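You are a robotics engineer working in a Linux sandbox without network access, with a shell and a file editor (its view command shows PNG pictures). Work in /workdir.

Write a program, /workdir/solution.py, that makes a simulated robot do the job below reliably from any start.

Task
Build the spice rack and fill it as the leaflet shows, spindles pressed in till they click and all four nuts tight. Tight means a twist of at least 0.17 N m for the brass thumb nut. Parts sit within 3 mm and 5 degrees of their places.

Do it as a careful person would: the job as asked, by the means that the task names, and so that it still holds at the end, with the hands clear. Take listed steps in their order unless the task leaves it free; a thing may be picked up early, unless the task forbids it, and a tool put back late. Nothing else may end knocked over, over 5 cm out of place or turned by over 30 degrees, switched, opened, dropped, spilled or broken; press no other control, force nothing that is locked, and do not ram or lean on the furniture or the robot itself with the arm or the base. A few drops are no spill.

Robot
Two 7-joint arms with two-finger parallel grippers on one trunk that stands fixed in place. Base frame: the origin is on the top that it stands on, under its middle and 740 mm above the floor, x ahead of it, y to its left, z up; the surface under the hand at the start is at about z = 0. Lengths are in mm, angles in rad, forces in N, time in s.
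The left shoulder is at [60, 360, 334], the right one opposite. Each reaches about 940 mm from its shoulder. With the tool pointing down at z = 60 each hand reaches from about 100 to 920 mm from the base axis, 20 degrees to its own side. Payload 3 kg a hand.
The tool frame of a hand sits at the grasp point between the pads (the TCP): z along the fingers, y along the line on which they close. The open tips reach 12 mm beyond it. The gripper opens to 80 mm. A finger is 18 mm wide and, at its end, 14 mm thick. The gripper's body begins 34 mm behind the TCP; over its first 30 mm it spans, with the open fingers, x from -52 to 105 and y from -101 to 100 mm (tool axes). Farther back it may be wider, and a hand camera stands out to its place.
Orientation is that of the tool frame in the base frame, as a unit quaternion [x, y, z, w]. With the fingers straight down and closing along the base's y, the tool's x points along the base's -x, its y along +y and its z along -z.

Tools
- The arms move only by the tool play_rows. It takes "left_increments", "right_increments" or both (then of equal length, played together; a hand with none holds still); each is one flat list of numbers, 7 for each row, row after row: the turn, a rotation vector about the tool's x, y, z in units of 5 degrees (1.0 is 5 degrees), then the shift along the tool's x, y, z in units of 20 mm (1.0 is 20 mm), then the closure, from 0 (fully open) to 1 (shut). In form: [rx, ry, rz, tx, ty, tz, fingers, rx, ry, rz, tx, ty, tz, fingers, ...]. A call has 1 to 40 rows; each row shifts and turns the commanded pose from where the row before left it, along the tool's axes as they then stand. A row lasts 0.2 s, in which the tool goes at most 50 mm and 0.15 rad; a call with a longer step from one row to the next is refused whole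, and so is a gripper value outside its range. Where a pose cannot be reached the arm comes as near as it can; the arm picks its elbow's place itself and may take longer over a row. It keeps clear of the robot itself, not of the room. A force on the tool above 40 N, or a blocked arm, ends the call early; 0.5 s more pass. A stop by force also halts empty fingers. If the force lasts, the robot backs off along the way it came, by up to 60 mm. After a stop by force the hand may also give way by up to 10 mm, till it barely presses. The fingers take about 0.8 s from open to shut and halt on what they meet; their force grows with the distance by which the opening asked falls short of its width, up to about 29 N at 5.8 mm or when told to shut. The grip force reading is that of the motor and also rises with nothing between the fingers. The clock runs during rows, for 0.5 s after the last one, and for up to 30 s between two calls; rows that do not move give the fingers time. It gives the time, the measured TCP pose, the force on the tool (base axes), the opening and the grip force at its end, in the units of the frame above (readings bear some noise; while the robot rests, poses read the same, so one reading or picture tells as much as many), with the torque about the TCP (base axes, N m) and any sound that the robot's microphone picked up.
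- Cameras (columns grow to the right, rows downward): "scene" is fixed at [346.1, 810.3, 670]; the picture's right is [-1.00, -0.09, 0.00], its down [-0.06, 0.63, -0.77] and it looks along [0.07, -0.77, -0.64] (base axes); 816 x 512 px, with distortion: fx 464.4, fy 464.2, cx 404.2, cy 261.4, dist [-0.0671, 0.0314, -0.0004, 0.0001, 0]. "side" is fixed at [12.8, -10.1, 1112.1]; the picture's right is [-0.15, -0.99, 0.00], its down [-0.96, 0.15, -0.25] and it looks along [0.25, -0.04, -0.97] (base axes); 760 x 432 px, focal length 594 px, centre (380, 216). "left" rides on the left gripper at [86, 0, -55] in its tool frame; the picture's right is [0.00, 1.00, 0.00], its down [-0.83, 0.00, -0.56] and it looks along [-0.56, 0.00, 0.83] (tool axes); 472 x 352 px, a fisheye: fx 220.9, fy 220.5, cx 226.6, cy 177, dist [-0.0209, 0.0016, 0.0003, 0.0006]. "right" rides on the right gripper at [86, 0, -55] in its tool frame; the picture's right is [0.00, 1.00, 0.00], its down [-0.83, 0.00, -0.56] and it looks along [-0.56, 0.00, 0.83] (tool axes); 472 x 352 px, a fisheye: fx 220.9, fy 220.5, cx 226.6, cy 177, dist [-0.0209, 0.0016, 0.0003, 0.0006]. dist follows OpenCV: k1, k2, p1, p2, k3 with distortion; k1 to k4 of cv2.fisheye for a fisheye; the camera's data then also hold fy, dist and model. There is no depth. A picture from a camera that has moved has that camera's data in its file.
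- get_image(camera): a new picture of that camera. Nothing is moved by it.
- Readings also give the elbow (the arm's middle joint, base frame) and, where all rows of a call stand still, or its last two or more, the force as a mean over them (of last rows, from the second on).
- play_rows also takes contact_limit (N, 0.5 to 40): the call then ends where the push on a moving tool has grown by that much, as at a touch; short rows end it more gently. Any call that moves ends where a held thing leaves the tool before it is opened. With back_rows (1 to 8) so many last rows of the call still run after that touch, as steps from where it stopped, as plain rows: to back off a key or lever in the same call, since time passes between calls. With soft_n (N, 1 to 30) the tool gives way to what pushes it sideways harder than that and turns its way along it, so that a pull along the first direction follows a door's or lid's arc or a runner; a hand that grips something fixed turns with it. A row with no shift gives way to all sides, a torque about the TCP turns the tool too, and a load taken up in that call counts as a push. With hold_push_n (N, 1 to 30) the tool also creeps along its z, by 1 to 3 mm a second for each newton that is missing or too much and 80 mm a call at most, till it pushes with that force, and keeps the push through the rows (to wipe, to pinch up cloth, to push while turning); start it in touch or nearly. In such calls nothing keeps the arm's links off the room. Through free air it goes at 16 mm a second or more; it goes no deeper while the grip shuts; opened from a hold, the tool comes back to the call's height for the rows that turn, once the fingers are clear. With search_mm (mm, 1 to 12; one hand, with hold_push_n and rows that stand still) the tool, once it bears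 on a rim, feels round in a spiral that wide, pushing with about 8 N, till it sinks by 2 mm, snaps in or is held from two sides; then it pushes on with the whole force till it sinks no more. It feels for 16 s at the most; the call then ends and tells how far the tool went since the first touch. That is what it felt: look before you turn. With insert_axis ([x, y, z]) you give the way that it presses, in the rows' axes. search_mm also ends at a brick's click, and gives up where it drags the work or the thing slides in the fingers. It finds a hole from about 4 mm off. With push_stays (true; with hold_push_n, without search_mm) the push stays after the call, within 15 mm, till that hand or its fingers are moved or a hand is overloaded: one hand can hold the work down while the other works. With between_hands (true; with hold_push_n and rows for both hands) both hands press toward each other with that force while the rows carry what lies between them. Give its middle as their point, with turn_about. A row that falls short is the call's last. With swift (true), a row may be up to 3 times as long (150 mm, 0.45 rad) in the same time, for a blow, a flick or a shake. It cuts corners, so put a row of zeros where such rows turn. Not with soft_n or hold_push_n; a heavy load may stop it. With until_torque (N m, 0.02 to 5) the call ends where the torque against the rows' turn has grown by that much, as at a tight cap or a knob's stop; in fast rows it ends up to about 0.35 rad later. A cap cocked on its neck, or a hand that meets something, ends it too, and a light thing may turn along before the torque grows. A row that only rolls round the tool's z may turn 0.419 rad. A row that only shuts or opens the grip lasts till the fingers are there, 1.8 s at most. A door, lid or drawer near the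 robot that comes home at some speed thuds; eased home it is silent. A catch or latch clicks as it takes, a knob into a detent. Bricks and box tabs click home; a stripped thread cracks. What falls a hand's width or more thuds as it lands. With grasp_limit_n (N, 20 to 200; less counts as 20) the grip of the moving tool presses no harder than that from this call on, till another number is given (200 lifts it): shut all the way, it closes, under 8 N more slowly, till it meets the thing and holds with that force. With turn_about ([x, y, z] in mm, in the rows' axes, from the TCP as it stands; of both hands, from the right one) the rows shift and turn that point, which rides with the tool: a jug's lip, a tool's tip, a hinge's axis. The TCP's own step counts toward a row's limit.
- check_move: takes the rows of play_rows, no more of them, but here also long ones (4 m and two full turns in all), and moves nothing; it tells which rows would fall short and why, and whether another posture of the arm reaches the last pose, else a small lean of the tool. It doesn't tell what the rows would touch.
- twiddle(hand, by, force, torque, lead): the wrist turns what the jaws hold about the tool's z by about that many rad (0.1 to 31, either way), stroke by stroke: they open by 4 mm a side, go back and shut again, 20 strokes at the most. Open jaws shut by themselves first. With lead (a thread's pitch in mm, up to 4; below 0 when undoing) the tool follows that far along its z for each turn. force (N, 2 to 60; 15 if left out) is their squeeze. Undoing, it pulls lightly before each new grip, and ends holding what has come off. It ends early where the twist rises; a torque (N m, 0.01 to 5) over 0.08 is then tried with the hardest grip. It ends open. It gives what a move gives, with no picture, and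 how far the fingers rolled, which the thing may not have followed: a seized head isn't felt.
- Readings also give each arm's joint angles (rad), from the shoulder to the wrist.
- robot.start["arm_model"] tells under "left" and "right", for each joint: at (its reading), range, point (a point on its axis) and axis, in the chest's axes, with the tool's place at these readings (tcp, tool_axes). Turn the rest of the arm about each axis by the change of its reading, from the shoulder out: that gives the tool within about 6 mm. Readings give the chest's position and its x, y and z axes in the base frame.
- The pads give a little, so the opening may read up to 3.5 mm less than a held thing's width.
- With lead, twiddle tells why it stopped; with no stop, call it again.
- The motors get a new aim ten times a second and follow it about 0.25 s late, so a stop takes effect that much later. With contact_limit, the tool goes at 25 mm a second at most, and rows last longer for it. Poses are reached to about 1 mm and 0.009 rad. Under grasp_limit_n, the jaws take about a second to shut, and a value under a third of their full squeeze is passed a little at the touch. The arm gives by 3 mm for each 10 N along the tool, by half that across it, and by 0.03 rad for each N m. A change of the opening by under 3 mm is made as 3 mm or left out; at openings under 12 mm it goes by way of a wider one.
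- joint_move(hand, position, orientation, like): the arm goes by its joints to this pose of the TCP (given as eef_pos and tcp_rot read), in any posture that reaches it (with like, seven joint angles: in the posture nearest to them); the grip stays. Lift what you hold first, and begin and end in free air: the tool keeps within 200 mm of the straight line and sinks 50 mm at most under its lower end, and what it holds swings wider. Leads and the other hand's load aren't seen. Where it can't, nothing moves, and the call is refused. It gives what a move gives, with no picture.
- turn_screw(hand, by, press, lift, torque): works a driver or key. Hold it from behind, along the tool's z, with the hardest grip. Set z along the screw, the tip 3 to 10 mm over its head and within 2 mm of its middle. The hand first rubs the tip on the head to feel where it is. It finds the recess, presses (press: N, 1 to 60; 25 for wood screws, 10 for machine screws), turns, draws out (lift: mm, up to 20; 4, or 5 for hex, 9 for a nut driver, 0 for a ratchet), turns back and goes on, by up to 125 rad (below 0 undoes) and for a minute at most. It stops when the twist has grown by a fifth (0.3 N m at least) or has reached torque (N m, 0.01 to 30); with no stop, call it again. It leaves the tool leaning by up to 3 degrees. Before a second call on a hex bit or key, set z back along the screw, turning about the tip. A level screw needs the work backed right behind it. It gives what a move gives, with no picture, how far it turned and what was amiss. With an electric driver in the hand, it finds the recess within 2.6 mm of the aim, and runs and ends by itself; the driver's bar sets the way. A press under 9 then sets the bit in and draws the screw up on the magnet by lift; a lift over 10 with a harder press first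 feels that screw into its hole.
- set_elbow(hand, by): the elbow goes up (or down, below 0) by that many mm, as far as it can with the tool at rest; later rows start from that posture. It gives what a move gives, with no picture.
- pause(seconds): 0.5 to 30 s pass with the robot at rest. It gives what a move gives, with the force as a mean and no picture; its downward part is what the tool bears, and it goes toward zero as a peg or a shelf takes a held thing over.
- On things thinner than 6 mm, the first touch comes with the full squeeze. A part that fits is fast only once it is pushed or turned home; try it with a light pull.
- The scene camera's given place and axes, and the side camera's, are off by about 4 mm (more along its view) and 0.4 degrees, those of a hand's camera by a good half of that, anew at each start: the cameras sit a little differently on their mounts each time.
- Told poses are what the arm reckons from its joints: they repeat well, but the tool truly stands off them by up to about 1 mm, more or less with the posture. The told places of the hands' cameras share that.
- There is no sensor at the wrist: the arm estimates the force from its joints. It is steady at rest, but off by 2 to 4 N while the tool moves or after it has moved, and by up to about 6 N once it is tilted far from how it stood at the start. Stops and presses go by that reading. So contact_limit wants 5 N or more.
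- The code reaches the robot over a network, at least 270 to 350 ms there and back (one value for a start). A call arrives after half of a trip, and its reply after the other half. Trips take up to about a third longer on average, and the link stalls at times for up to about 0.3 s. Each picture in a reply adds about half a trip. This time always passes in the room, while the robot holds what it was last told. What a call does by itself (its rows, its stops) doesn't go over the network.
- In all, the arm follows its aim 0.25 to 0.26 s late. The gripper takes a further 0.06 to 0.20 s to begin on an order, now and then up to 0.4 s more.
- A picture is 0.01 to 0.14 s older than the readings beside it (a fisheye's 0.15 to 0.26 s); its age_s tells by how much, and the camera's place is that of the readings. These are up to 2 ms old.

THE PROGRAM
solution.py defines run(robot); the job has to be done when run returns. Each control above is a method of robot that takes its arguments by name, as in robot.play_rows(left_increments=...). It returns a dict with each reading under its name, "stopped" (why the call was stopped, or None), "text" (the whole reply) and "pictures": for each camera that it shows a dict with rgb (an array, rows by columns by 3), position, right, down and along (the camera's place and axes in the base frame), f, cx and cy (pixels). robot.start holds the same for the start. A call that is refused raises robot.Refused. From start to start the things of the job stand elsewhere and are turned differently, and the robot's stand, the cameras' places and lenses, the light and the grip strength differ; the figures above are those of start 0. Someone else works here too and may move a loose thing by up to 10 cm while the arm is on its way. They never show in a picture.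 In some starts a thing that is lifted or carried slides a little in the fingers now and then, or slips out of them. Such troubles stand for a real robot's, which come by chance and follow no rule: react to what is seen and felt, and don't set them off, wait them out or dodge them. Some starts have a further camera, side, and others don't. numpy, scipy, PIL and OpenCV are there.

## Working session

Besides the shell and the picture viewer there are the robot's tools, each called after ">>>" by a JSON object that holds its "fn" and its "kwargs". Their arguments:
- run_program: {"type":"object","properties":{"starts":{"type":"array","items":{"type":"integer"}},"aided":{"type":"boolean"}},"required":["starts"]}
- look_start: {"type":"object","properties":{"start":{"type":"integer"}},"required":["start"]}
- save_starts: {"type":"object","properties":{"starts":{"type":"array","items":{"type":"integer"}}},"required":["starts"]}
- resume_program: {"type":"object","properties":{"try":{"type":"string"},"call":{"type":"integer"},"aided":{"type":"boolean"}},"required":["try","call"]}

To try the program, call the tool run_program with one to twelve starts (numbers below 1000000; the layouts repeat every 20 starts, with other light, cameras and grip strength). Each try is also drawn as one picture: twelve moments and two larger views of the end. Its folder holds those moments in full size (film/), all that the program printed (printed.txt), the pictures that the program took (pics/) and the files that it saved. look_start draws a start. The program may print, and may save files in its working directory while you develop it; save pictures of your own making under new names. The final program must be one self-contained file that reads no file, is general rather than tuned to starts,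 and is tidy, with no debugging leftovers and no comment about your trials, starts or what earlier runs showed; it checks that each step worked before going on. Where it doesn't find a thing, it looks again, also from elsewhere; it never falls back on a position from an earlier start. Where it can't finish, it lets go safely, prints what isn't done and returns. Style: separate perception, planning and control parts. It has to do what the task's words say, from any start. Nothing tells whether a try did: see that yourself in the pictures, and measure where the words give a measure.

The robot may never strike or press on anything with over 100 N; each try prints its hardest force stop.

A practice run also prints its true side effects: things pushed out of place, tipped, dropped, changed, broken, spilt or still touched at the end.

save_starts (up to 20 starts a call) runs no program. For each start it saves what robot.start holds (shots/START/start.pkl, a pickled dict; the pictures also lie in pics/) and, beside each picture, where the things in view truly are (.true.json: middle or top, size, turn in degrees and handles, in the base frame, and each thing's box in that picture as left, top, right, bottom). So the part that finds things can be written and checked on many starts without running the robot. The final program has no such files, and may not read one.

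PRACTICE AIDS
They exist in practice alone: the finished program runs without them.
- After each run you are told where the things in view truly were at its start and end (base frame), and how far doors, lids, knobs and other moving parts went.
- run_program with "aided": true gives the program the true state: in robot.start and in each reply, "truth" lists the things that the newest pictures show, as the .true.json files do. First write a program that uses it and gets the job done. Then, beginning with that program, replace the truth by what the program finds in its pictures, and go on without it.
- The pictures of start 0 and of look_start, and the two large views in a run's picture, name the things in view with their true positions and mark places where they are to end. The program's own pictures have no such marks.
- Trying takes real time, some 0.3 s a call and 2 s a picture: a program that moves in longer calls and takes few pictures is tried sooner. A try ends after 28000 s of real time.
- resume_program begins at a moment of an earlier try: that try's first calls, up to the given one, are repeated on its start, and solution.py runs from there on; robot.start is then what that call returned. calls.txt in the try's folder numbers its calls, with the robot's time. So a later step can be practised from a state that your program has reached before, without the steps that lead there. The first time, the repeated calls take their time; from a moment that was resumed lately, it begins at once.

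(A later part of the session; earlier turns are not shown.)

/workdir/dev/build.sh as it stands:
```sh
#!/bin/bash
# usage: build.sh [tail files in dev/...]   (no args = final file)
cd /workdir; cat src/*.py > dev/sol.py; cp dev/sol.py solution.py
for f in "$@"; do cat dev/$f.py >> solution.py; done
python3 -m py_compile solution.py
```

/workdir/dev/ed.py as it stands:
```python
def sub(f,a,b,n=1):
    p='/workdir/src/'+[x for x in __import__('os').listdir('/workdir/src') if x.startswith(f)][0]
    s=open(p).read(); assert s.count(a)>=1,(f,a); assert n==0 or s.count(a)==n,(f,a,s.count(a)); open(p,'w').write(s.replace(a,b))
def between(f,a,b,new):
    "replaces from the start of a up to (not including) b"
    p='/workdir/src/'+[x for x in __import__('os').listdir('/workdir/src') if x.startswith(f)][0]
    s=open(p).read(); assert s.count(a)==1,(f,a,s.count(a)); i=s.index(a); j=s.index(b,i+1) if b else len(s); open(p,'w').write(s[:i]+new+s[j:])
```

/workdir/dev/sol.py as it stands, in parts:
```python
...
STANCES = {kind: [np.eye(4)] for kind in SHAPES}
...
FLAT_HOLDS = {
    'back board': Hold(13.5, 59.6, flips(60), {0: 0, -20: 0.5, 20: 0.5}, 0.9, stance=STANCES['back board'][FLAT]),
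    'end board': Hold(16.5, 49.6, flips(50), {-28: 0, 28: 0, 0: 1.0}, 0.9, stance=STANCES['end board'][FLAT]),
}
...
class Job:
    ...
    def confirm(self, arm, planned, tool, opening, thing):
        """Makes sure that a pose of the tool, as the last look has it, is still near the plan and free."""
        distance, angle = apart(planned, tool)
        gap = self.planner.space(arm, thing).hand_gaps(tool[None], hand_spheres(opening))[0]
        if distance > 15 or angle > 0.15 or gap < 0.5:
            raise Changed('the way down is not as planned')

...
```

>>> {"fn": "run_program", "kwargs": {"starts": [46,47,48,49,50,51,52,53], "aided": true}}

```text
start 46: the program ran to its end; ended at 2218 s after 832 calls; force stops 0; side effects: none; picture: runs/027_start46/film.png
truly, at the start (base frame, mm): rack shelf board middle [351.0, 147.0, 45.0], turned 98.0 degrees; end board middle [202.0, 270.0, 25.0], turned 106.0 degrees; end board middle [112.0, 61.0, 25.0], turned -44.0 degrees; bored rail middle [305.0, 568.0, 5.0], turned 4.0 degrees; grooved rail middle [95.0, 490.0, 5.0], turned 178.0 degrees; back board middle [406.0, -136.0, 46.0], turned 22.0 degrees; paprika jar middle [156.0, -236.0, 46.0], turned -146.0 degrees; turmeric jar middle [440.0, 425.0, 46.0], turned 176.0 degrees; oregano jar middle [478.0, -257.0, 46.0], turned -76.0 degrees; pepper jar middle [70.0, -135.0, 46.0], turned -69.0 degrees; gallery spindle middle [342.0, -109.0, 40.0], turned -68.0 degrees; gallery spindle middle [389.0, -91.0, 40.0], turned -68.0 degrees; gallery spindle middle [435.0, -73.0, 40.0], turned -68.0 degrees; brass thumb nut middle [160.0, 416.0, 9.0], turned 154.0 degrees; brass thumb nut middle [136.0, 546.0, 9.0], turned -29.0 degrees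; brass thumb nut middle [452.0, 236.0, 9.0], turned -140.0 degrees
truly, at the end (base frame, mm): rack shelf board middle [339.0, 144.0, 45.0], turned 90.0 degrees; end board middle [338.0, 271.0, 43.0], turned 90.0 degrees; end board middle [340.0, 17.0, 43.0], turned -90.0 degrees; bored rail middle [377.0, 144.0, 73.0], turned -90.0 degrees; grooved rail middle [301.0, 144.0, 73.0], turned 90.0 degrees; back board middle [301.0, 143.0, 42.0], turned -90.0 degrees; paprika jar middle [340.0, 59.0, 56.0], turned 157.0 degrees; turmeric jar middle [172.0, 33.0, 22.0], turned -46.0 degrees; oregano jar middle [338.0, 172.0, 56.0], turned 0.0 degrees; pepper jar middle [338.0, 228.0, 56.0], turned -54.0 degrees; gallery spindle middle [377.0, 200.0, 42.0], turned -58.0 degrees; gallery spindle middle [377.0, 144.0, 42.0], turned -59.0 degrees; gallery spindle middle [666.0, 42.0, 10.0], turned -52.0 degrees; brass thumb nut middle [302.0, 16.0, 86.0], turned -59.0 degrees; brass thumb nut middle [376.0, 271.0, 86.0], turned -179.0 degrees; brass thumb nut middle [300.0, 270.0, 86.0], turned 4.0 degrees
Not done: spindle, yellow jar
calls 832 sim 2218 real 1584 cpu 127

start 47: the program ran to its end; ended at 2402 s after 803 calls; force stops 1, the hardest at 40 N; side effects: none; picture: runs/027_start47/film.png
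truly, at the start (base frame, mm): rack shelf board middle [269.0, 144.0, 45.0], turned -92.0 degrees; end board middle [380.0, 255.0, 25.0], turned -144.0 degrees; end board middle [98.0, 85.0, 25.0], turned -44.0 degrees; bored rail middle [526.0, 432.0, 5.0], turned 16.0 degrees; grooved rail middle [334.0, 575.0, 5.0], turned 170.0 degrees; back board middle [414.0, -118.0, 46.0], turned 30.0 degrees; paprika jar middle [318.0, -274.0, 46.0], turned 84.0 degrees; turmeric jar middle [521.0, 327.0, 46.0], turned 128.0 degrees; oregano jar middle [509.0, -245.0, 46.0], turned 140.0 degrees; pepper jar middle [215.0, -160.0, 46.0], turned 117.0 degrees; gallery spindle middle [347.0, -101.0, 40.0], turned -60.0 degrees; gallery spindle middle [390.0, -76.0, 40.0], turned -60.0 degrees; gallery spindle middle [434.0, -51.0, 40.0], turned -60.0 degrees; brass thumb nut middle [172.0, 240.0, 9.0], turned -52.0 degrees; brass thumb nut middle [321.0, 427.0, 9.0], turned 14.0 degrees; brass thumb nut middle [381.0, 108.0, 9.0], turned 127.0 degrees
truly, at the end (base frame, mm): rack shelf board middle [290.0, 109.0, 45.0], turned -100.0 degrees; end board middle [313.0, 234.0, 43.0], turned -100.0 degrees; end board middle [267.0, -15.0, 43.0], turned -100.0 degrees; bored rail middle [253.0, 116.0, 73.0], turned -100.0 degrees; grooved rail middle [327.0, 103.0, 73.0], turned 80.0 degrees; back board middle [328.0, 103.0, 42.0], turned 80.0 degrees; paprika jar middle [305.0, 192.0, 56.0], turned 133.0 degrees; turmeric jar middle [295.0, 137.0, 56.0], turned -3.0 degrees; oregano jar middle [285.0, 82.0, 56.0], turned 160.0 degrees; pepper jar middle [276.0, 27.0, 56.0], turned 47.0 degrees; gallery spindle middle [243.0, 61.0, 42.0], turned 109.0 degrees; gallery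 spindle middle [263.0, 171.0, 42.0], turned -132.0 degrees; gallery spindle middle [253.0, 116.0, 42.0], turned -41.0 degrees; brass thumb nut middle [305.0, -22.0, 86.0], turned -96.0 degrees; brass thumb nut middle [350.0, 228.0, 86.0], turned 163.0 degrees; brass thumb nut middle [230.0, -9.0, 86.0], turned 28.0 degrees
The rack is built and filled.
calls 803 sim 2402 real 1734 cpu 127

start 48: the program ran to its end; ended at 2413 s after 882 calls; force stops 1, the hardest at 40 N; side effects: none; picture: runs/027_start48/film.png
truly, at the start (base frame, mm): rack shelf board middle [307.0, -143.0, 45.0], turned -97.0 degrees; end board middle [177.0, -103.0, 25.0], turned 133.0 degrees; end board middle [247.0, -399.0, 25.0], turned 165.0 degrees; bored rail middle [268.0, 168.0, 5.0], turned 2.0 degrees; grooved rail middle [310.0, 317.0, 5.0], turned 172.0 degrees; back board middle [428.0, -478.0, 46.0], turned 12.0 degrees; paprika jar middle [102.0, -617.0, 46.0], turned 56.0 degrees; turmeric jar middle [437.0, -91.0, 46.0], turned 157.0 degrees; oregano jar middle [185.0, -528.0, 46.0], turned 84.0 degrees; pepper jar middle [348.0, -350.0, 46.0], turned 70.0 degrees; gallery spindle middle [369.0, -441.0, 40.0], turned -78.0 degrees; gallery spindle middle [418.0, -431.0, 40.0], turned -78.0 degrees; gallery spindle middle [467.0, -420.0, 40.0], turned -78.0 degrees; brass thumb nut middle [315.0, 58.0, 9.0], turned 28.0 degrees; brass thumb nut middle [359.0, 104.0, 9.0], turned 11.0 degrees; brass thumb nut middle [259.0, 89.0, 9.0], turned 72.0 degrees
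truly, at the end (base frame, mm): rack shelf board middle [351.0, -123.0, 45.0], turned -85.0 degrees; end board middle [363.0, -250.0, 43.0], turned 95.0 degrees; end board middle [339.0, 3.0, 43.0], turned -85.0 degrees; bored rail middle [313.0, -127.0, 73.0], turned -85.0 degrees; grooved rail middle [389.0, -120.0, 73.0], turned -85.0 degrees; back board middle [389.0, -120.0, 42.0], turned 95.0 degrees; paprika jar middle [344.0, -40.0, 56.0], turned 157.0 degrees; turmeric jar middle [425.0, 123.0, 22.0], turned -122.0 degrees; oregano jar middle [354.0, -152.0, 56.0], turned 166.0 degrees; pepper jar middle [359.0, -207.0, 56.0], turned 91.0 degrees; gallery spindle middle [318.0, -183.0, 42.0], turned -25.0 degrees; gallery spindle middle [313.0, -127.0, 42.0], turned -8.0 degrees; gallery spindle middle [308.0, -71.0, 42.0], turned -13.0 degrees; brass thumb nut middle [377.0, 7.0, 86.0], turned 13.0 degrees; brass thumb nut middle [325.0, -253.0, 86.0], turned -93.0 degrees; brass thumb nut middle [301.0, 0.0, 86.0], turned 179.0 degrees
Not done: yellow jar
calls 882 sim 2413 real 1748 cpu 145

start 49: the program ran to its end; ended at 1153 s after 633 calls; force stops 0; side effects: none; picture: runs/027_start49/film.png
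truly, at the start (base frame, mm): rack shelf board middle [279.0, -217.0, 45.0], turned -84.0 degrees; end board middle [420.0, -272.0, 25.0], turned -71.0 degrees; end board middle [407.0, -405.0, 25.0], turned 160.0 degrees; bored rail middle [291.0, 142.0, 5.0], turned -12.0 degrees; grooved rail middle [410.0, 270.0, 5.0], turned 174.0 degrees; back board middle [297.0, -568.0, 46.0], turned -10.0 degrees; paprika jar middle [122.0, -681.0, 46.0], turned -152.0 degrees; turmeric jar middle [221.0, -16.0, 46.0], turned -37.0 degrees; oregano jar middle [91.0, -507.0, 46.0], turned 34.0 degrees; pepper jar middle [289.0, -430.0, 46.0], turned 149.0 degrees; gallery spindle middle [256.0, -512.0, 40.0], turned -100.0 degrees; gallery spindle middle [306.0, -521.0, 40.0], turned -100.0 degrees; gallery spindle middle [355.0, -530.0, 40.0], turned -100.0 degrees; brass thumb nut middle [145.0, -123.0, 9.0], turned 28.0 degrees; brass thumb nut middle [509.0, -7.0, 9.0], turned 35.0 degrees; brass thumb nut middle [55.0, 98.0, 9.0], turned -72.0 degrees
truly, at the end (base frame, mm): rack shelf board middle [279.0, -217.0, 45.0], turned -84.0 degrees; end board middle [420.0, -272.0, 25.0], turned -71.0 degrees; end board middle [407.0, -405.0, 25.0], turned 160.0 degrees; bored rail middle [291.0, 142.0, 5.0], turned -12.0 degrees; grooved rail middle [410.0, 270.0, 5.0], turned 174.0 degrees; back board middle [297.0, -568.0, 46.0], turned -10.0 degrees; paprika jar middle [122.0, -681.0, 46.0], turned -152.0 degrees; turmeric jar middle [221.0, -16.0, 46.0], turned -37.0 degrees; oregano jar middle [91.0, -507.0, 46.0], turned 34.0 degrees; pepper jar middle [289.0, -430.0, 46.0], turned 149.0 degrees; gallery spindle middle [256.0, -512.0, 40.0], turned -100.0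 degrees; gallery spindle middle [306.0, -521.0, 40.0], turned -100.0 degrees; gallery spindle middle [355.0, -530.0, 40.0], turned -100.0 degrees; brass thumb nut middle [145.0, -123.0, 9.0], turned 28.0 degrees; brass thumb nut middle [509.0, -7.0, 9.0], turned 35.0 degrees; brass thumb nut middle [55.0, 98.0, 9.0], turned -72.0 degrees
Stopped, because the shelf is not where it was.
Not done: back board, spindle, spindle, spindle, end board, end board, grooved rail, bored rail, nut, nut, nut, nut, red jar, yellow jar, green jar, black jar
calls 633 sim 1153 real 534 cpu 51

start 50: the program ran to its end; ended at 2277 s after 833 calls; force stops 0; side effects: none; picture: runs/027_start50/film.png
truly, at the start (base frame, mm): rack shelf board middle [244.0, -202.0, 45.0], turned 169.0 degrees; end board middle [339.0, -61.0, 25.0], turned -95.0 degrees; end board middle [401.0, -347.0, 25.0], turned 92.0 degrees; bored rail middle [492.0, 29.0, 5.0], turned -92.0 degrees; grooved rail middle [394.0, 120.0, 5.0], turned 81.0 degrees; back board middle [408.0, -490.0, 46.0], turned 0.0 degrees; paprika jar middle [344.0, -657.0, 46.0], turned 138.0 degrees; turmeric jar middle [361.0, 337.0, 46.0], turned -4.0 degrees; oregano jar middle [198.0, -405.0, 46.0], turned 152.0 degrees; pepper jar middle [184.0, -547.0, 46.0], turned 105.0 degrees; gallery spindle middle [358.0, -442.0, 40.0], turned -90.0 degrees; gallery spindle middle [408.0, -442.0, 40.0], turned -90.0 degrees; gallery spindle middle [458.0, -442.0, 40.0], turned -90.0 degrees; brass thumb nut middle [162.0, -7.0, 9.0], turned 60.0 degrees; brass thumb nut middle [219.0, 1.0, 9.0], turned -15.0 degrees; brass thumb nut middle [220.0, 90.0, 9.0], turned -18.0 degrees
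truly, at the end (base frame, mm): rack shelf board middle [321.0, -179.0, 45.0], turned 148.0 degrees; end board middle [429.0, -246.0, 43.0], turned 148.0 degrees; end board middle [213.0, -112.0, 43.0], turned -32.0 degrees; bored rail middle [341.0, -147.0, 73.0], turned 148.0 degrees; grooved rail middle [301.0, -211.0, 73.0], turned -32.0 degrees; back board middle [301.0, -212.0, 42.0], turned -32.0 degrees; paprika jar middle [392.0, -224.0, 56.0], turned -44.0 degrees; turmeric jar middle [392.0, -27.0, 22.0], turned -45.0 degrees; oregano jar middle [298.0, -165.0, 56.0], turned 45.0 degrees; pepper jar middle [250.0, -136.0, 56.0], turned -93.0 degrees; gallery spindle middle [293.0, -117.0, 42.0], turned -32.0 degrees; gallery spindle middle [341.0, -147.0, 42.0], turned -47.0 degrees; gallery spindle middle [388.0, -177.0, 42.0], turned -138.0 degrees; brass thumb nut middle [233.0, -80.0, 86.0], turned 35.0 degrees; brass thumb nut middle [193.0, -144.0, 86.0], turned -100.0 degrees; brass thumb nut middle [449.0, -214.0, 86.0], turned -120.0 degrees
Not done: yellow jar
calls 833 sim 2277 real 1663 cpu 125

start 51: the program ran to its end; ended at 2968 s after 1236 calls; force stops 0; side effects: none; picture: runs/027_start51/film.png
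truly, at the start (base frame, mm): rack shelf board middle [187.0, 107.0, 45.0], turned -6.0 degrees; end board middle [226.0, 303.0, 25.0], turned 103.0 degrees; end board middle [374.0, -78.0, 25.0], turned 112.0 degrees; bored rail middle [475.0, 397.0, 5.0], turned 3.0 degrees; grooved rail middle [345.0, 503.0, 5.0], turned -23.0 degrees; back board middle [358.0, -224.0, 46.0], turned -12.0 degrees; paprika jar middle [221.0, -19.0, 46.0], turned 47.0 degrees; turmeric jar middle [327.0, 298.0, 46.0], turned -154.0 degrees; oregano jar middle [193.0, -337.0, 46.0], turned -147.0 degrees; pepper jar middle [197.0, -218.0, 46.0], turned -155.0 degrees; gallery spindle middle [319.0, -167.0, 40.0], turned -102.0 degrees; gallery spindle middle [368.0, -177.0, 40.0], turned -102.0 degrees; gallery spindle middle [417.0, -187.0, 40.0], turned -102.0 degrees; brass thumb nut middle [194.0, 364.0, 9.0], turned -47.0 degrees; brass thumb nut middle [522.0, 456.0, 9.0], turned -61.0 degrees; brass thumb nut middle [281.0, 377.0, 9.0], turned 173.0 degrees
truly, at the end (base frame, mm): rack shelf board middle [269.0, 101.0, 45.0], turned -64.0 degrees; end board middle [226.0, 303.0, 25.0], turned 103.0 degrees; end board middle [325.0, -13.0, 43.0], turned 116.0 degrees; bored rail middle [475.0, 397.0, 5.0], turned 3.0 degrees; grooved rail middle [345.0, 503.0, 5.0], turned -23.0 degrees; back board middle [298.0, 116.0, 42.0], turned -64.0 degrees; paprika jar middle [231.0, 177.0, 56.0], turned 58.0 degrees; turmeric jar middle [328.0, 210.0, 22.0], turned 180.0 degrees; oregano jar middle [175.0, -47.0, 22.0], turned -165.0 degrees; pepper jar middle [398.0, -79.0, 46.0], turned -141.0 degrees; gallery spindle middle [235.0, 85.0, 42.0], turned -94.0 degrees;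 gallery spindle middle [210.0, 135.0, 42.0], turned -64.0 degrees; gallery spindle middle [404.0, 56.0, 7.0], turned -2.0 degrees; brass thumb nut middle [298.0, 32.0, 20.0], turned -97.0 degrees; brass thumb nut middle [179.0, 198.0, 92.0], turned 167.0 degrees; brass thumb nut middle [184.0, 123.0, 9.0], turned 176.0 degrees
Not done: spindle, end board, grooved rail, bored rail, nut, nut, yellow jar, green jar, black jar
calls 1236 sim 2967 real 1859 cpu 575

start 52: the program ran to its end; ended at 2616 s after 876 calls; force stops 0; side effects: none; picture: runs/027_start52/film.png
truly, at the start (base frame, mm): rack shelf board middle [288.0, 40.0, 45.0], turned -90.0 degrees; end board middle [285.0, 238.0, 25.0], turned -117.0 degrees; end board middle [420.0, -11.0, 25.0], turned -97.0 degrees; bored rail middle [340.0, 399.0, 5.0], turned -2.0 degrees; grooved rail middle [337.0, 510.0, 5.0], turned -17.0 degrees; back board middle [379.0, -265.0, 46.0], turned 33.0 degrees; paprika jar middle [211.0, -249.0, 46.0], turned -89.0 degrees; turmeric jar middle [121.0, 91.0, 46.0], turned -156.0 degrees; oregano jar middle [193.0, -418.0, 46.0], turned -134.0 degrees; pepper jar middle [433.0, 103.0, 46.0], turned -3.0 degrees; gallery spindle middle [311.0, -252.0, 40.0], turned -57.0 degrees; gallery spindle middle [353.0, -225.0, 40.0], turned -57.0 degrees; gallery spindle middle [395.0, -197.0, 40.0], turned -57.0 degrees; brass thumb nut middle [395.0, 181.0, 9.0], turned -48.0 degrees; brass thumb nut middle [78.0, 229.0, 9.0], turned -154.0 degrees; brass thumb nut middle [281.0, 344.0, 9.0], turned 15.0 degrees
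truly, at the end (base frame, mm): rack shelf board middle [302.0, 39.0, 45.0], turned -99.0 degrees; end board middle [321.0, 164.0, 43.0], turned -99.0 degrees; end board middle [284.0, -87.0, 43.0], turned 81.0 degrees; bored rail middle [265.0, 45.0, 73.0], turned -99.0 degrees; grooved rail middle [340.0, 33.0, 73.0], turned -99.0 degrees; back board middle [340.0, 33.0, 42.0], turned 81.0 degrees; paprika jar middle [315.0, 122.0, 56.0], turned 8.0 degrees; turmeric jar middle [131.0, 12.0, 22.0], turned 135.0 degrees; oregano jar middle [298.0, 11.0, 56.0], turned 171.0 degrees; pepper jar middle [290.0, -44.0, 56.0], turned 21.0 degrees; gallery spindle middle [265.0, 44.0, 42.0], turned -23.0 degrees; gallery spindle middle [273.0, 100.0, 42.0], turned -77.0 degrees; gallery spindle middle [437.0, 31.0, 7.0], turned -149.0 degrees; brass thumb nut middle [246.0, -81.0, 86.0], turned 29.0 degrees; brass thumb nut middle [359.0, 159.0, 86.0], turned -63.0 degrees; brass thumb nut middle [284.0, 170.0, 86.0], turned -151.0 degrees
Not done: spindle, yellow jar
calls 876 sim 2616 real 2092 cpu 387

start 53: the program ran to its end; ended at 2214 s after 755 calls; force stops 0; side effects: none; picture: runs/027_start53/film.png
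truly, at the start (base frame, mm): rack shelf board middle [310.0, -141.0, 45.0], turned 162.0 degrees; end board middle [345.0, 13.0, 25.0], turned -159.0 degrees; end board middle [193.0, -333.0, 25.0], turned -17.0 degrees; bored rail middle [275.0, 210.0, 5.0], turned -4.0 degrees; grooved rail middle [418.0, 317.0, 5.0], turned -166.0 degrees; back board middle [452.0, -464.0, 46.0], turned 12.0 degrees; paprika jar middle [222.0, -640.0, 46.0], turned -38.0 degrees; turmeric jar middle [473.0, 41.0, 46.0], turned -22.0 degrees; oregano jar middle [228.0, -431.0, 46.0], turned -14.0 degrees; pepper jar middle [376.0, -322.0, 46.0], turned 114.0 degrees; gallery spindle middle [393.0, -427.0, 40.0], turned -78.0 degrees; gallery spindle middle [442.0, -417.0, 40.0], turned -78.0 degrees; gallery spindle middle [491.0, -407.0, 40.0], turned -78.0 degrees; brass thumb nut middle [270.0, 131.0, 9.0], turned -102.0 degrees; brass thumb nut middle [289.0, 73.0, 9.0], turned 81.0 degrees; brass thumb nut middle [202.0, 106.0, 9.0], turned -59.0 degrees
truly, at the end (base frame, mm): rack shelf board middle [305.0, -140.0, 45.0], turned 154.0 degrees; end board middle [191.0, -85.0, 43.0], turned -26.0 degrees; end board middle [419.0, -194.0, 43.0], turned -26.0 degrees; bored rail middle [321.0, -106.0, 73.0], turned -26.0 degrees; grooved rail middle [289.0, -174.0, 73.0], turned 154.0 degrees; back board middle [289.0, -174.0, 42.0], turned 154.0 degrees; paprika jar middle [381.0, -175.0, 56.0], turned 71.0 degrees; turmeric jar middle [410.0, 30.0, 22.0], turned -135.0 degrees; oregano jar middle [279.0, -128.0, 56.0], turned -130.0 degrees; pepper jar middle [229.0, -103.0, 56.0], turned 73.0 degrees; gallery spindle middle [271.0, -81.0, 42.0], turned -10.0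 degrees; gallery spindle middle [321.0, -105.0, 42.0], turned -42.0 degrees; gallery spindle middle [372.0, -130.0, 42.0], turned -155.0 degrees; brass thumb nut middle [436.0, -160.0, 86.0], turned -35.0 degrees; brass thumb nut middle [207.0, -51.0, 86.0], turned 55.0 degrees; brass thumb nut middle [403.0, -229.0, 86.0], turned -51.0 degrees
Not done: yellow jar
calls 755 sim 2214 real 1531 cpu 113
```

```bash
cd /workdir
for r in 46 47 48 50; do echo "== $r"; grep -E "INJECT|GAVE|SETBACK|stance [12]|Traceback" runs/027_start$r/notes.txt | sed 's/ [0-9]*s\]/]/; s/SETBACK/SB/; s/the way down is not as planned/way/' | cut -c1-110 | tr '\n' ';' | fold -w 4000; echo; done
```

```text
== 46
[112] INJECT spindle at [541. -80. 168.];[115] SB the spindle slipped out of the jaws;[181] SB not found: spindle;[245] SB not found: spindle;[245] GAVE UP spindle: not found: spindle;[431] INJECT nut at [200.  -0. 141.];[434] SB the nut slipped out of the jaws;[482] SB way;[646] INJECT yellow jar at [180.  40. 176.];[649] SB the yellow jar slipped out of the jaws;[712] SB not found: yellow jar;[774] SB not found: yellow jar;[774] GAVE UP yellow jar: not found: yellow jar;
== 47
[138] INJECT spindle at [ 260. -100.  168.];[141] SB the spindle slipped out of the jaws;[194] spindle by left cost 10.2 stance 1 tilt 0.1>1.5 x 8;[209] SB the spindle cannot be set down as it is held;[220] spindle by left cost 10.0 stance 1 tilt 0.1>1.5 x 8;[244] SB the spindle did not go in;[260] SB the left hand did not get there: out of reach;[271] SB the left hand did not get there: out of reach;[481] INJECT nut at [460.  60. 141.];[484] SB the nut slipped out of the jaws;[535] SB way;[690] INJECT yellow jar at [460. 180. 186.];[693] SB the yellow jar slipped out of the jaws;
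== 48
[105] INJECT spindle at [439. 100. 168.];[108] SB the spindle slipped out of the jaws;[164] spindle by right cost 4.6 stance 1 tilt 0.8>0.8 x -10;[169] SB way;[169] spindle by left cost 3.6 stance 2 tilt 0.1>0.1 x 8 to [480.  26.];[196] spindle by right cost 2.4 stance 2 tilt 0.8>0.8 x -10;[443] INJECT nut at [420. 120. 141.];[446] SB the nut slipped out of the jaws;[477] nut by right cost 7.8 stance 1 tilt 0.5>1.1 x 6;[500] SB way;[636] SB the right hand did not get there: stopped in row 4 (right hand): the held thing left the tool; the co;[703] INJECT yellow jar at [401. 140. 175.];[706] SB the yellow jar slipped out of the jaws;[765] SB not found: yellow jar;[827] SB not found: yellow jar;[827] GAVE UP yellow jar: not found: yellow jar;
== 50
[104] INJECT spindle at [ 419. -120.  168.];[107] SB the spindle slipped out of the jaws;[137] spindle by left cost 3.6 stance 2 tilt 0.1>0.1 x 8 to [300.  26.];[146] SB way;[146] spindle by right cost 4.0 stance 1 tilt 0.0>0.0 x 7 to [300. 106.];[154] SB way;[154] spindle by left cost 4.6 stance 2 tilt 0.0>0.0 x 7 to [300. 106.];[162] SB way;[162] spindle by right cost 3.2 stance 2 tilt 0.1>0.1 x -8 to [300. 106.];[172] SB way;[172] spindle by left cost 4.5 stance 2 tilt 0.0>0.0 x 7 to [300. 106.];[181] SB way;[181] spindle by right cost 3.1 stance 2 tilt 0.1>0.1 x -8 to [300. 106.];[191] SB way;[191] spindle by left cost 4.4 stance 2 tilt 0.0>0.0 x 7 to [300. 106.];[200] SB way;[200] spindle by right cost 3.5 stance 1 tilt 0.1>0.1 x -8 to [300. 106.];[228] spindle by right cost 2.5 stance 1 tilt 0.7>0.9 x -10;[432] INJECT nut at [340.   0. 142.];[435] SB the nut slipped out of the jaws;[464] nut by left cost 6.6 stance 1 tilt 0.8>0.8 x -6;[483] SB way;[645] INJECT yellow jar at [400. -20. 174.];[648] SB the yellow jar slipped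 out of the jaws;[714] SB not found: yellow jar;[776] SB not found: yellow jar;[776] GAVE UP yellow jar: not found: yellow jar;
```

```bash
cd /workdir; ls; wc -l src/*.py; ls runs 2>/dev/null | tail
```

```text
__pycache__
bak
dev
pics
runs
shots
solution.py
src
start0
   138 src/a_geometry.py
   105 src/b_parts.py
   171 src/c0_cameras.py
   147 src/c1_fit.py
   304 src/c2_search.py
   160 src/d_kinematics.py
   181 src/e_planning.py
   476 src/f_grasps.py
   150 src/g_control.py
   459 src/h_job.py
  2291 total
025_start45
026_start13
027_start46
027_start47
027_start48
027_start49
027_start50
027_start51
027_start52
027_start53
```

```bash
cd /workdir; cat src/a_geometry.py src/b_parts.py; wc -c src/*.py
```

```text
"""Builds the spice rack of the leaflet and fills it.

The file has five parts: geometry and the shapes of the parts, perception, planning, control, and the
job itself. Lengths are in mm, angles in rad, poses are 4 x 4 matrices in the robot's base frame.
"""
import itertools
from contextlib import contextmanager, suppress

import cv2
import numpy as np
from scipy.sparse.csgraph import dijkstra
from scipy.spatial.transform import Rotation

LEVEL = 0


def note(text, level=1):
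    if level <= LEVEL:
        print(text)


# ======================================================================================================
# Geometry
# ======================================================================================================

def pose(position=(0, 0, 0), rotation=None):
    result = np.eye(4)
    result[:3, 3] = position
    if rotation is not None:
        result[:3, :3] = rotation
    return result


def shift(x=0.0, y=0.0, z=0.0):
    return pose((x, y, z))


def turn(x=0.0, y=0.0, z=0.0):
    return pose(rotation=Rotation.from_rotvec((x, y, z)).as_matrix())


def on_table(x, y, yaw=0.0, z=0.0):
    return shift(x, y, z) @ turn(z=yaw)


def inverse(frame):
    return pose(-frame[:3, :3].T @ frame[:3, 3], frame[:3, :3].T)


def carry(frame, points):
    """Points of a frame, given in its parent frame."""
    return np.asarray(points, float) @ frame[:3, :3].T + frame[:3, 3]


def yaw_of(frame):
    return np.arctan2(frame[1, 0], frame[0, 0])


def tilt_of(frame):
    return np.arccos(np.clip(frame[2, 2], -1, 1))


def rotation_vector(matrix):
    return Rotation.from_matrix(matrix).as_rotvec()


def apart(first, second):
    """Distance and angle between two poses."""
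    step = inverse(first) @ second
    return np.linalg.norm(step[:3, 3]), np.linalg.norm(rotation_vector(step[:3, :3]))


def unit(vectors):
    return vectors / (np.linalg.norm(vectors, axis=-1, keepdims=True) + 1e-12)


class Solid:
    """A box, or a cylinder about its z, with the pose of its middle and its half sizes."""

    def __init__(self, frame, half, is_round=False, colour=None):
        self.frame, self.half, self.is_round, self.colour = frame, np.asarray(half, float), is_round, colour

    def moved(self, frame):
        return Solid(frame @ self.frame, self.half, self.is_round, self.colour)

    def grown(self, margin):
        return Solid(self.frame, self.half + margin, self.is_round, self.colour)

    @property
    def extent(self):
        """Half sizes along the axes of the parent frame."""
        return np.abs(self.frame[:3, :3]) @ self.half

    def local(self, points):
        return (points - self.frame[:3, 3]) @ self.frame[:3, :3]

    def distance(self, points):
        """Signed distance of points from the surface."""
        p = np.abs(self.local(points))
        if self.is_round:
            a, b = np.hypot(p[..., 0], p[..., 1]) - self.half[0], p[..., 2] - self.half[2]
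            return np.hypot(np.maximum(a, 0), np.maximum(b, 0)) + np.minimum(np.maximum(a, b), 0)
        p -= self.half
        deepest = np.maximum(np.maximum(p[..., 0], p[..., 1]), p[..., 2])
        np.maximum(p, 0, out=p)
        return np.sqrt(np.einsum('...i,...i', p, p)) + np.minimum(deepest, 0)

    def hit(self, eye, rays):
        """How far each ray from the eye goes till it meets the solid; infinite if it misses."""
        o, d = self.local(eye), rays @ self.frame[:3, :3]
        d = np.where(np.abs(d) < 1e-9, 1e-9, d)
        low, high = (-self.half - o) / d, (self.half - o) / d
        enter, leave = np.minimum(low, high).max(-1), np.maximum(low, high).min(-1)
        if self.is_round:
            a, b = (d[..., :2] ** 2).sum(-1), d[..., :2] @ o[:2]
            square = b * b - a * (o[:2] @ o[:2] - self.half[0] ** 2)
            root = np.sqrt(np.maximum(square, 0))
            enter = np.where(square > 0, np.maximum(enter, (-b - root) / a), np.inf)
            leave = np.minimum(leave, (-b + root) / a)
        return np.where((enter < leave) & (enter > 0), enter, np.inf)

    def spheres(self, largest=12.0):
        """Spheres (x, y, z, radius) that fill the solid."""
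        radius = self.half[0] if self.is_round else min(self.half.min(), largest)
        reach = np.maximum(self.half - radius, 0)
        grid = [np.linspace(-r, r, int(np.ceil(r / max(radius, 7.0) * 1.2)) + 1) for r in reach]
        centres = carry(self.frame, np.stack(np.meshgrid(*grid), -1).reshape(-1, 3))
        return np.column_stack([centres, np.full(len(centres), radius + 1.5)])


def box(x, y, z, colour=None):
    """A box from three ranges; a single number stands for a size about zero."""
    spans = np.array([(-s / 2, s / 2) if np.isscalar(s) else s for s in (x, y, z)], float)
    return Solid(pose(spans.mean(1)), (spans[:, 1] - spans[:, 0]) / 2, False, colour)


def cylinder(radius, z, colour=None, x=0.0, y=0.0):
    return Solid(shift(x, y, (z[0] + z[1]) / 2), (radius, radius, (z[1] - z[0]) / 2), True, colour)


# ======================================================================================================
# The parts: each frame has its origin under the part's middle, x along the part and z up
# ======================================================================================================

COLOURS = ('red', 'yellow', 'green', 'black')
SHELF_TOP = 18.0
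STUD_X, STUD_Y, STUD_TOP = 127.0, 38.0, 89.0
NUT_HEIGHT = 14.0
SPINDLE_X = (-56.0, 0.0, 56.0)
POCKET_X = (-84.0, -28.0, 28.0, 84.0)
SHEET = shift(z=6) @ turn(x=np.radians(60))
DIAGRAM_DISCS = carry(SHEET, [(u, 44, 0) for u in (44.6, 81.8, 119.0, 156.2)])


def jar_shape(colour):
    return [cylinder(22, (76, 92), colour), cylinder(22, (0, 76))]


SHAPES = {
    'shelf': [box(276, 96, (0, SHELF_TOP), 'warm')]
    + [cylinder(2.6, (SHELF_TOP, STUD_TOP), None, x, y) for x in (-STUD_X, STUD_X) for y in (-STUD_Y, STUD_Y)],
    'holder': [box(150, (-21, 69), (0, 16), 'warm'), box(120, 27, (16, 38))],
    'leaflet': [box((9, 193), (12, 77), (0, 0.2), 'warm').moved(SHEET)],
    'back board': [box(226, 9, (0, 60), 'warm')],
    'spindle': [cylinder(6.5, (10, 60), 'warm'), cylinder(3.4, (0, 10), 'warm'), cylinder(2.6, (60, 68), 'warm')],
    'end board': [box(96, 22, (0, 50), 'warm')],
    'grooved rail': [box(276, 20, (0, 10), 'warm')],
    'bored rail': [box(276, 20, (0, 10), 'warm')],
    'nut': [cylinder(10.5, (0, NUT_HEIGHT), 'warm'), cylinder(7, (NUT_HEIGHT, 17), 'warm')],
    **{f'{colour} jar': jar_shape(colour) for colour in COLOURS},
}
EASEL = [box(424, (-3, 299), (-30, 1)).moved(SHEET), box(424, (60, 215), (0, 100))]
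JARS, BOARDS = [f'{colour} jar' for colour in COLOURS], ['back board', 'end board']
BANDS = {jar: [cylinder(22, (27, 47), 'white')] for jar in JARS}


def toppled(kind, **angles):
    """The pose of a part that is turned over, with its middle above the origin and its lowest point at z = 0."""
    solids = [solid.moved(turn(**angles)) for solid in SHAPES[kind]]
    corners = np.array([solid.frame[:3, 3] + side * solid.extent for solid in solids for side in (1, -1)])
    low, high = corners.min(0), corners.max(0)
    return shift(*-(low + high)[:2] / 2, -low[2]) @ turn(**angles)


UPRIGHT, ON_END, FLAT = range(3)
STANCES = {kind: [np.eye(4)] for kind in SHAPES}
for lying in ['spindle', 'nut', *JARS]:
    STANCES[lying] += [toppled(lying, y=np.pi / 2), toppled(lying, y=-np.pi / 2)]
for board in BOARDS:
    STANCES[board] += [toppled(board, y=np.pi / 2), toppled(board, x=np.pi / 2)]


def is_upright(frame):
    return tilt_of(frame) < 0.5


class Thing:
    """A part, the holder or the leaflet, and its place: on the table, or in the frame of what supports it.

    A thing counts as `fallen` as long as it may be in another stance than the believed one.
    """

    def __init__(self, kind, place=None, support=None):
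        self.kind, self.place, self.support = kind, place, support
        self.missing, self.fallen, self.fitted, self.seat = place is None, False, False, None

    @property
    def frame(self):
        return self.place if self.support is None else self.support.frame @ self.place

    @property
    def root(self):
        return self.support or self

    @property
    def shape(self):
        return SHAPES[self.kind]

    @property
    def bulk(self):
        return max(self.shape, key=lambda solid: solid.half.prod())

    @property
    def stance(self):
        """Which of its kind's stances the thing is in."""
        return int(np.argmax([stance[2, :3] @ self.frame[2, :3] for stance in STANCES[self.kind]]))

    @property
    def footing(self):
        """The upright frame on the table to which its stance refers."""
        return self.frame @ inverse(STANCES[self.kind][self.stance])

    def solids(self):
        return [solid.moved(self.frame) for solid in (EASEL if self.kind == 'leaflet' else self.shape)]


def hand_solids(opening):
    """The parts of the hand that its own camera sees, in the tool frame."""
    solids = [box(40, 202, (-70, -34))]
    for side in (-1, 1):
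        for inner, outer, z, width in ((-1.5, 14, (-14, 12), 19), (6, 21, (-26, -12), 21), (3, 27, (-36, -22), 22)):
            solids.append(box(width, sorted((side * (opening / 2 + inner), side * (opening / 2 + outer))), z))
    return solids
  4969 src/a_geometry.py
  4281 src/b_parts.py
  8060 src/c0_cameras.py
  7944 src/c1_fit.py
 18102 src/c2_search.py
  8869 src/d_kinematics.py
  9769 src/e_planning.py
 26509 src/f_grasps.py
  6937 src/g_control.py
 19893 src/h_job.py
115333 total
```

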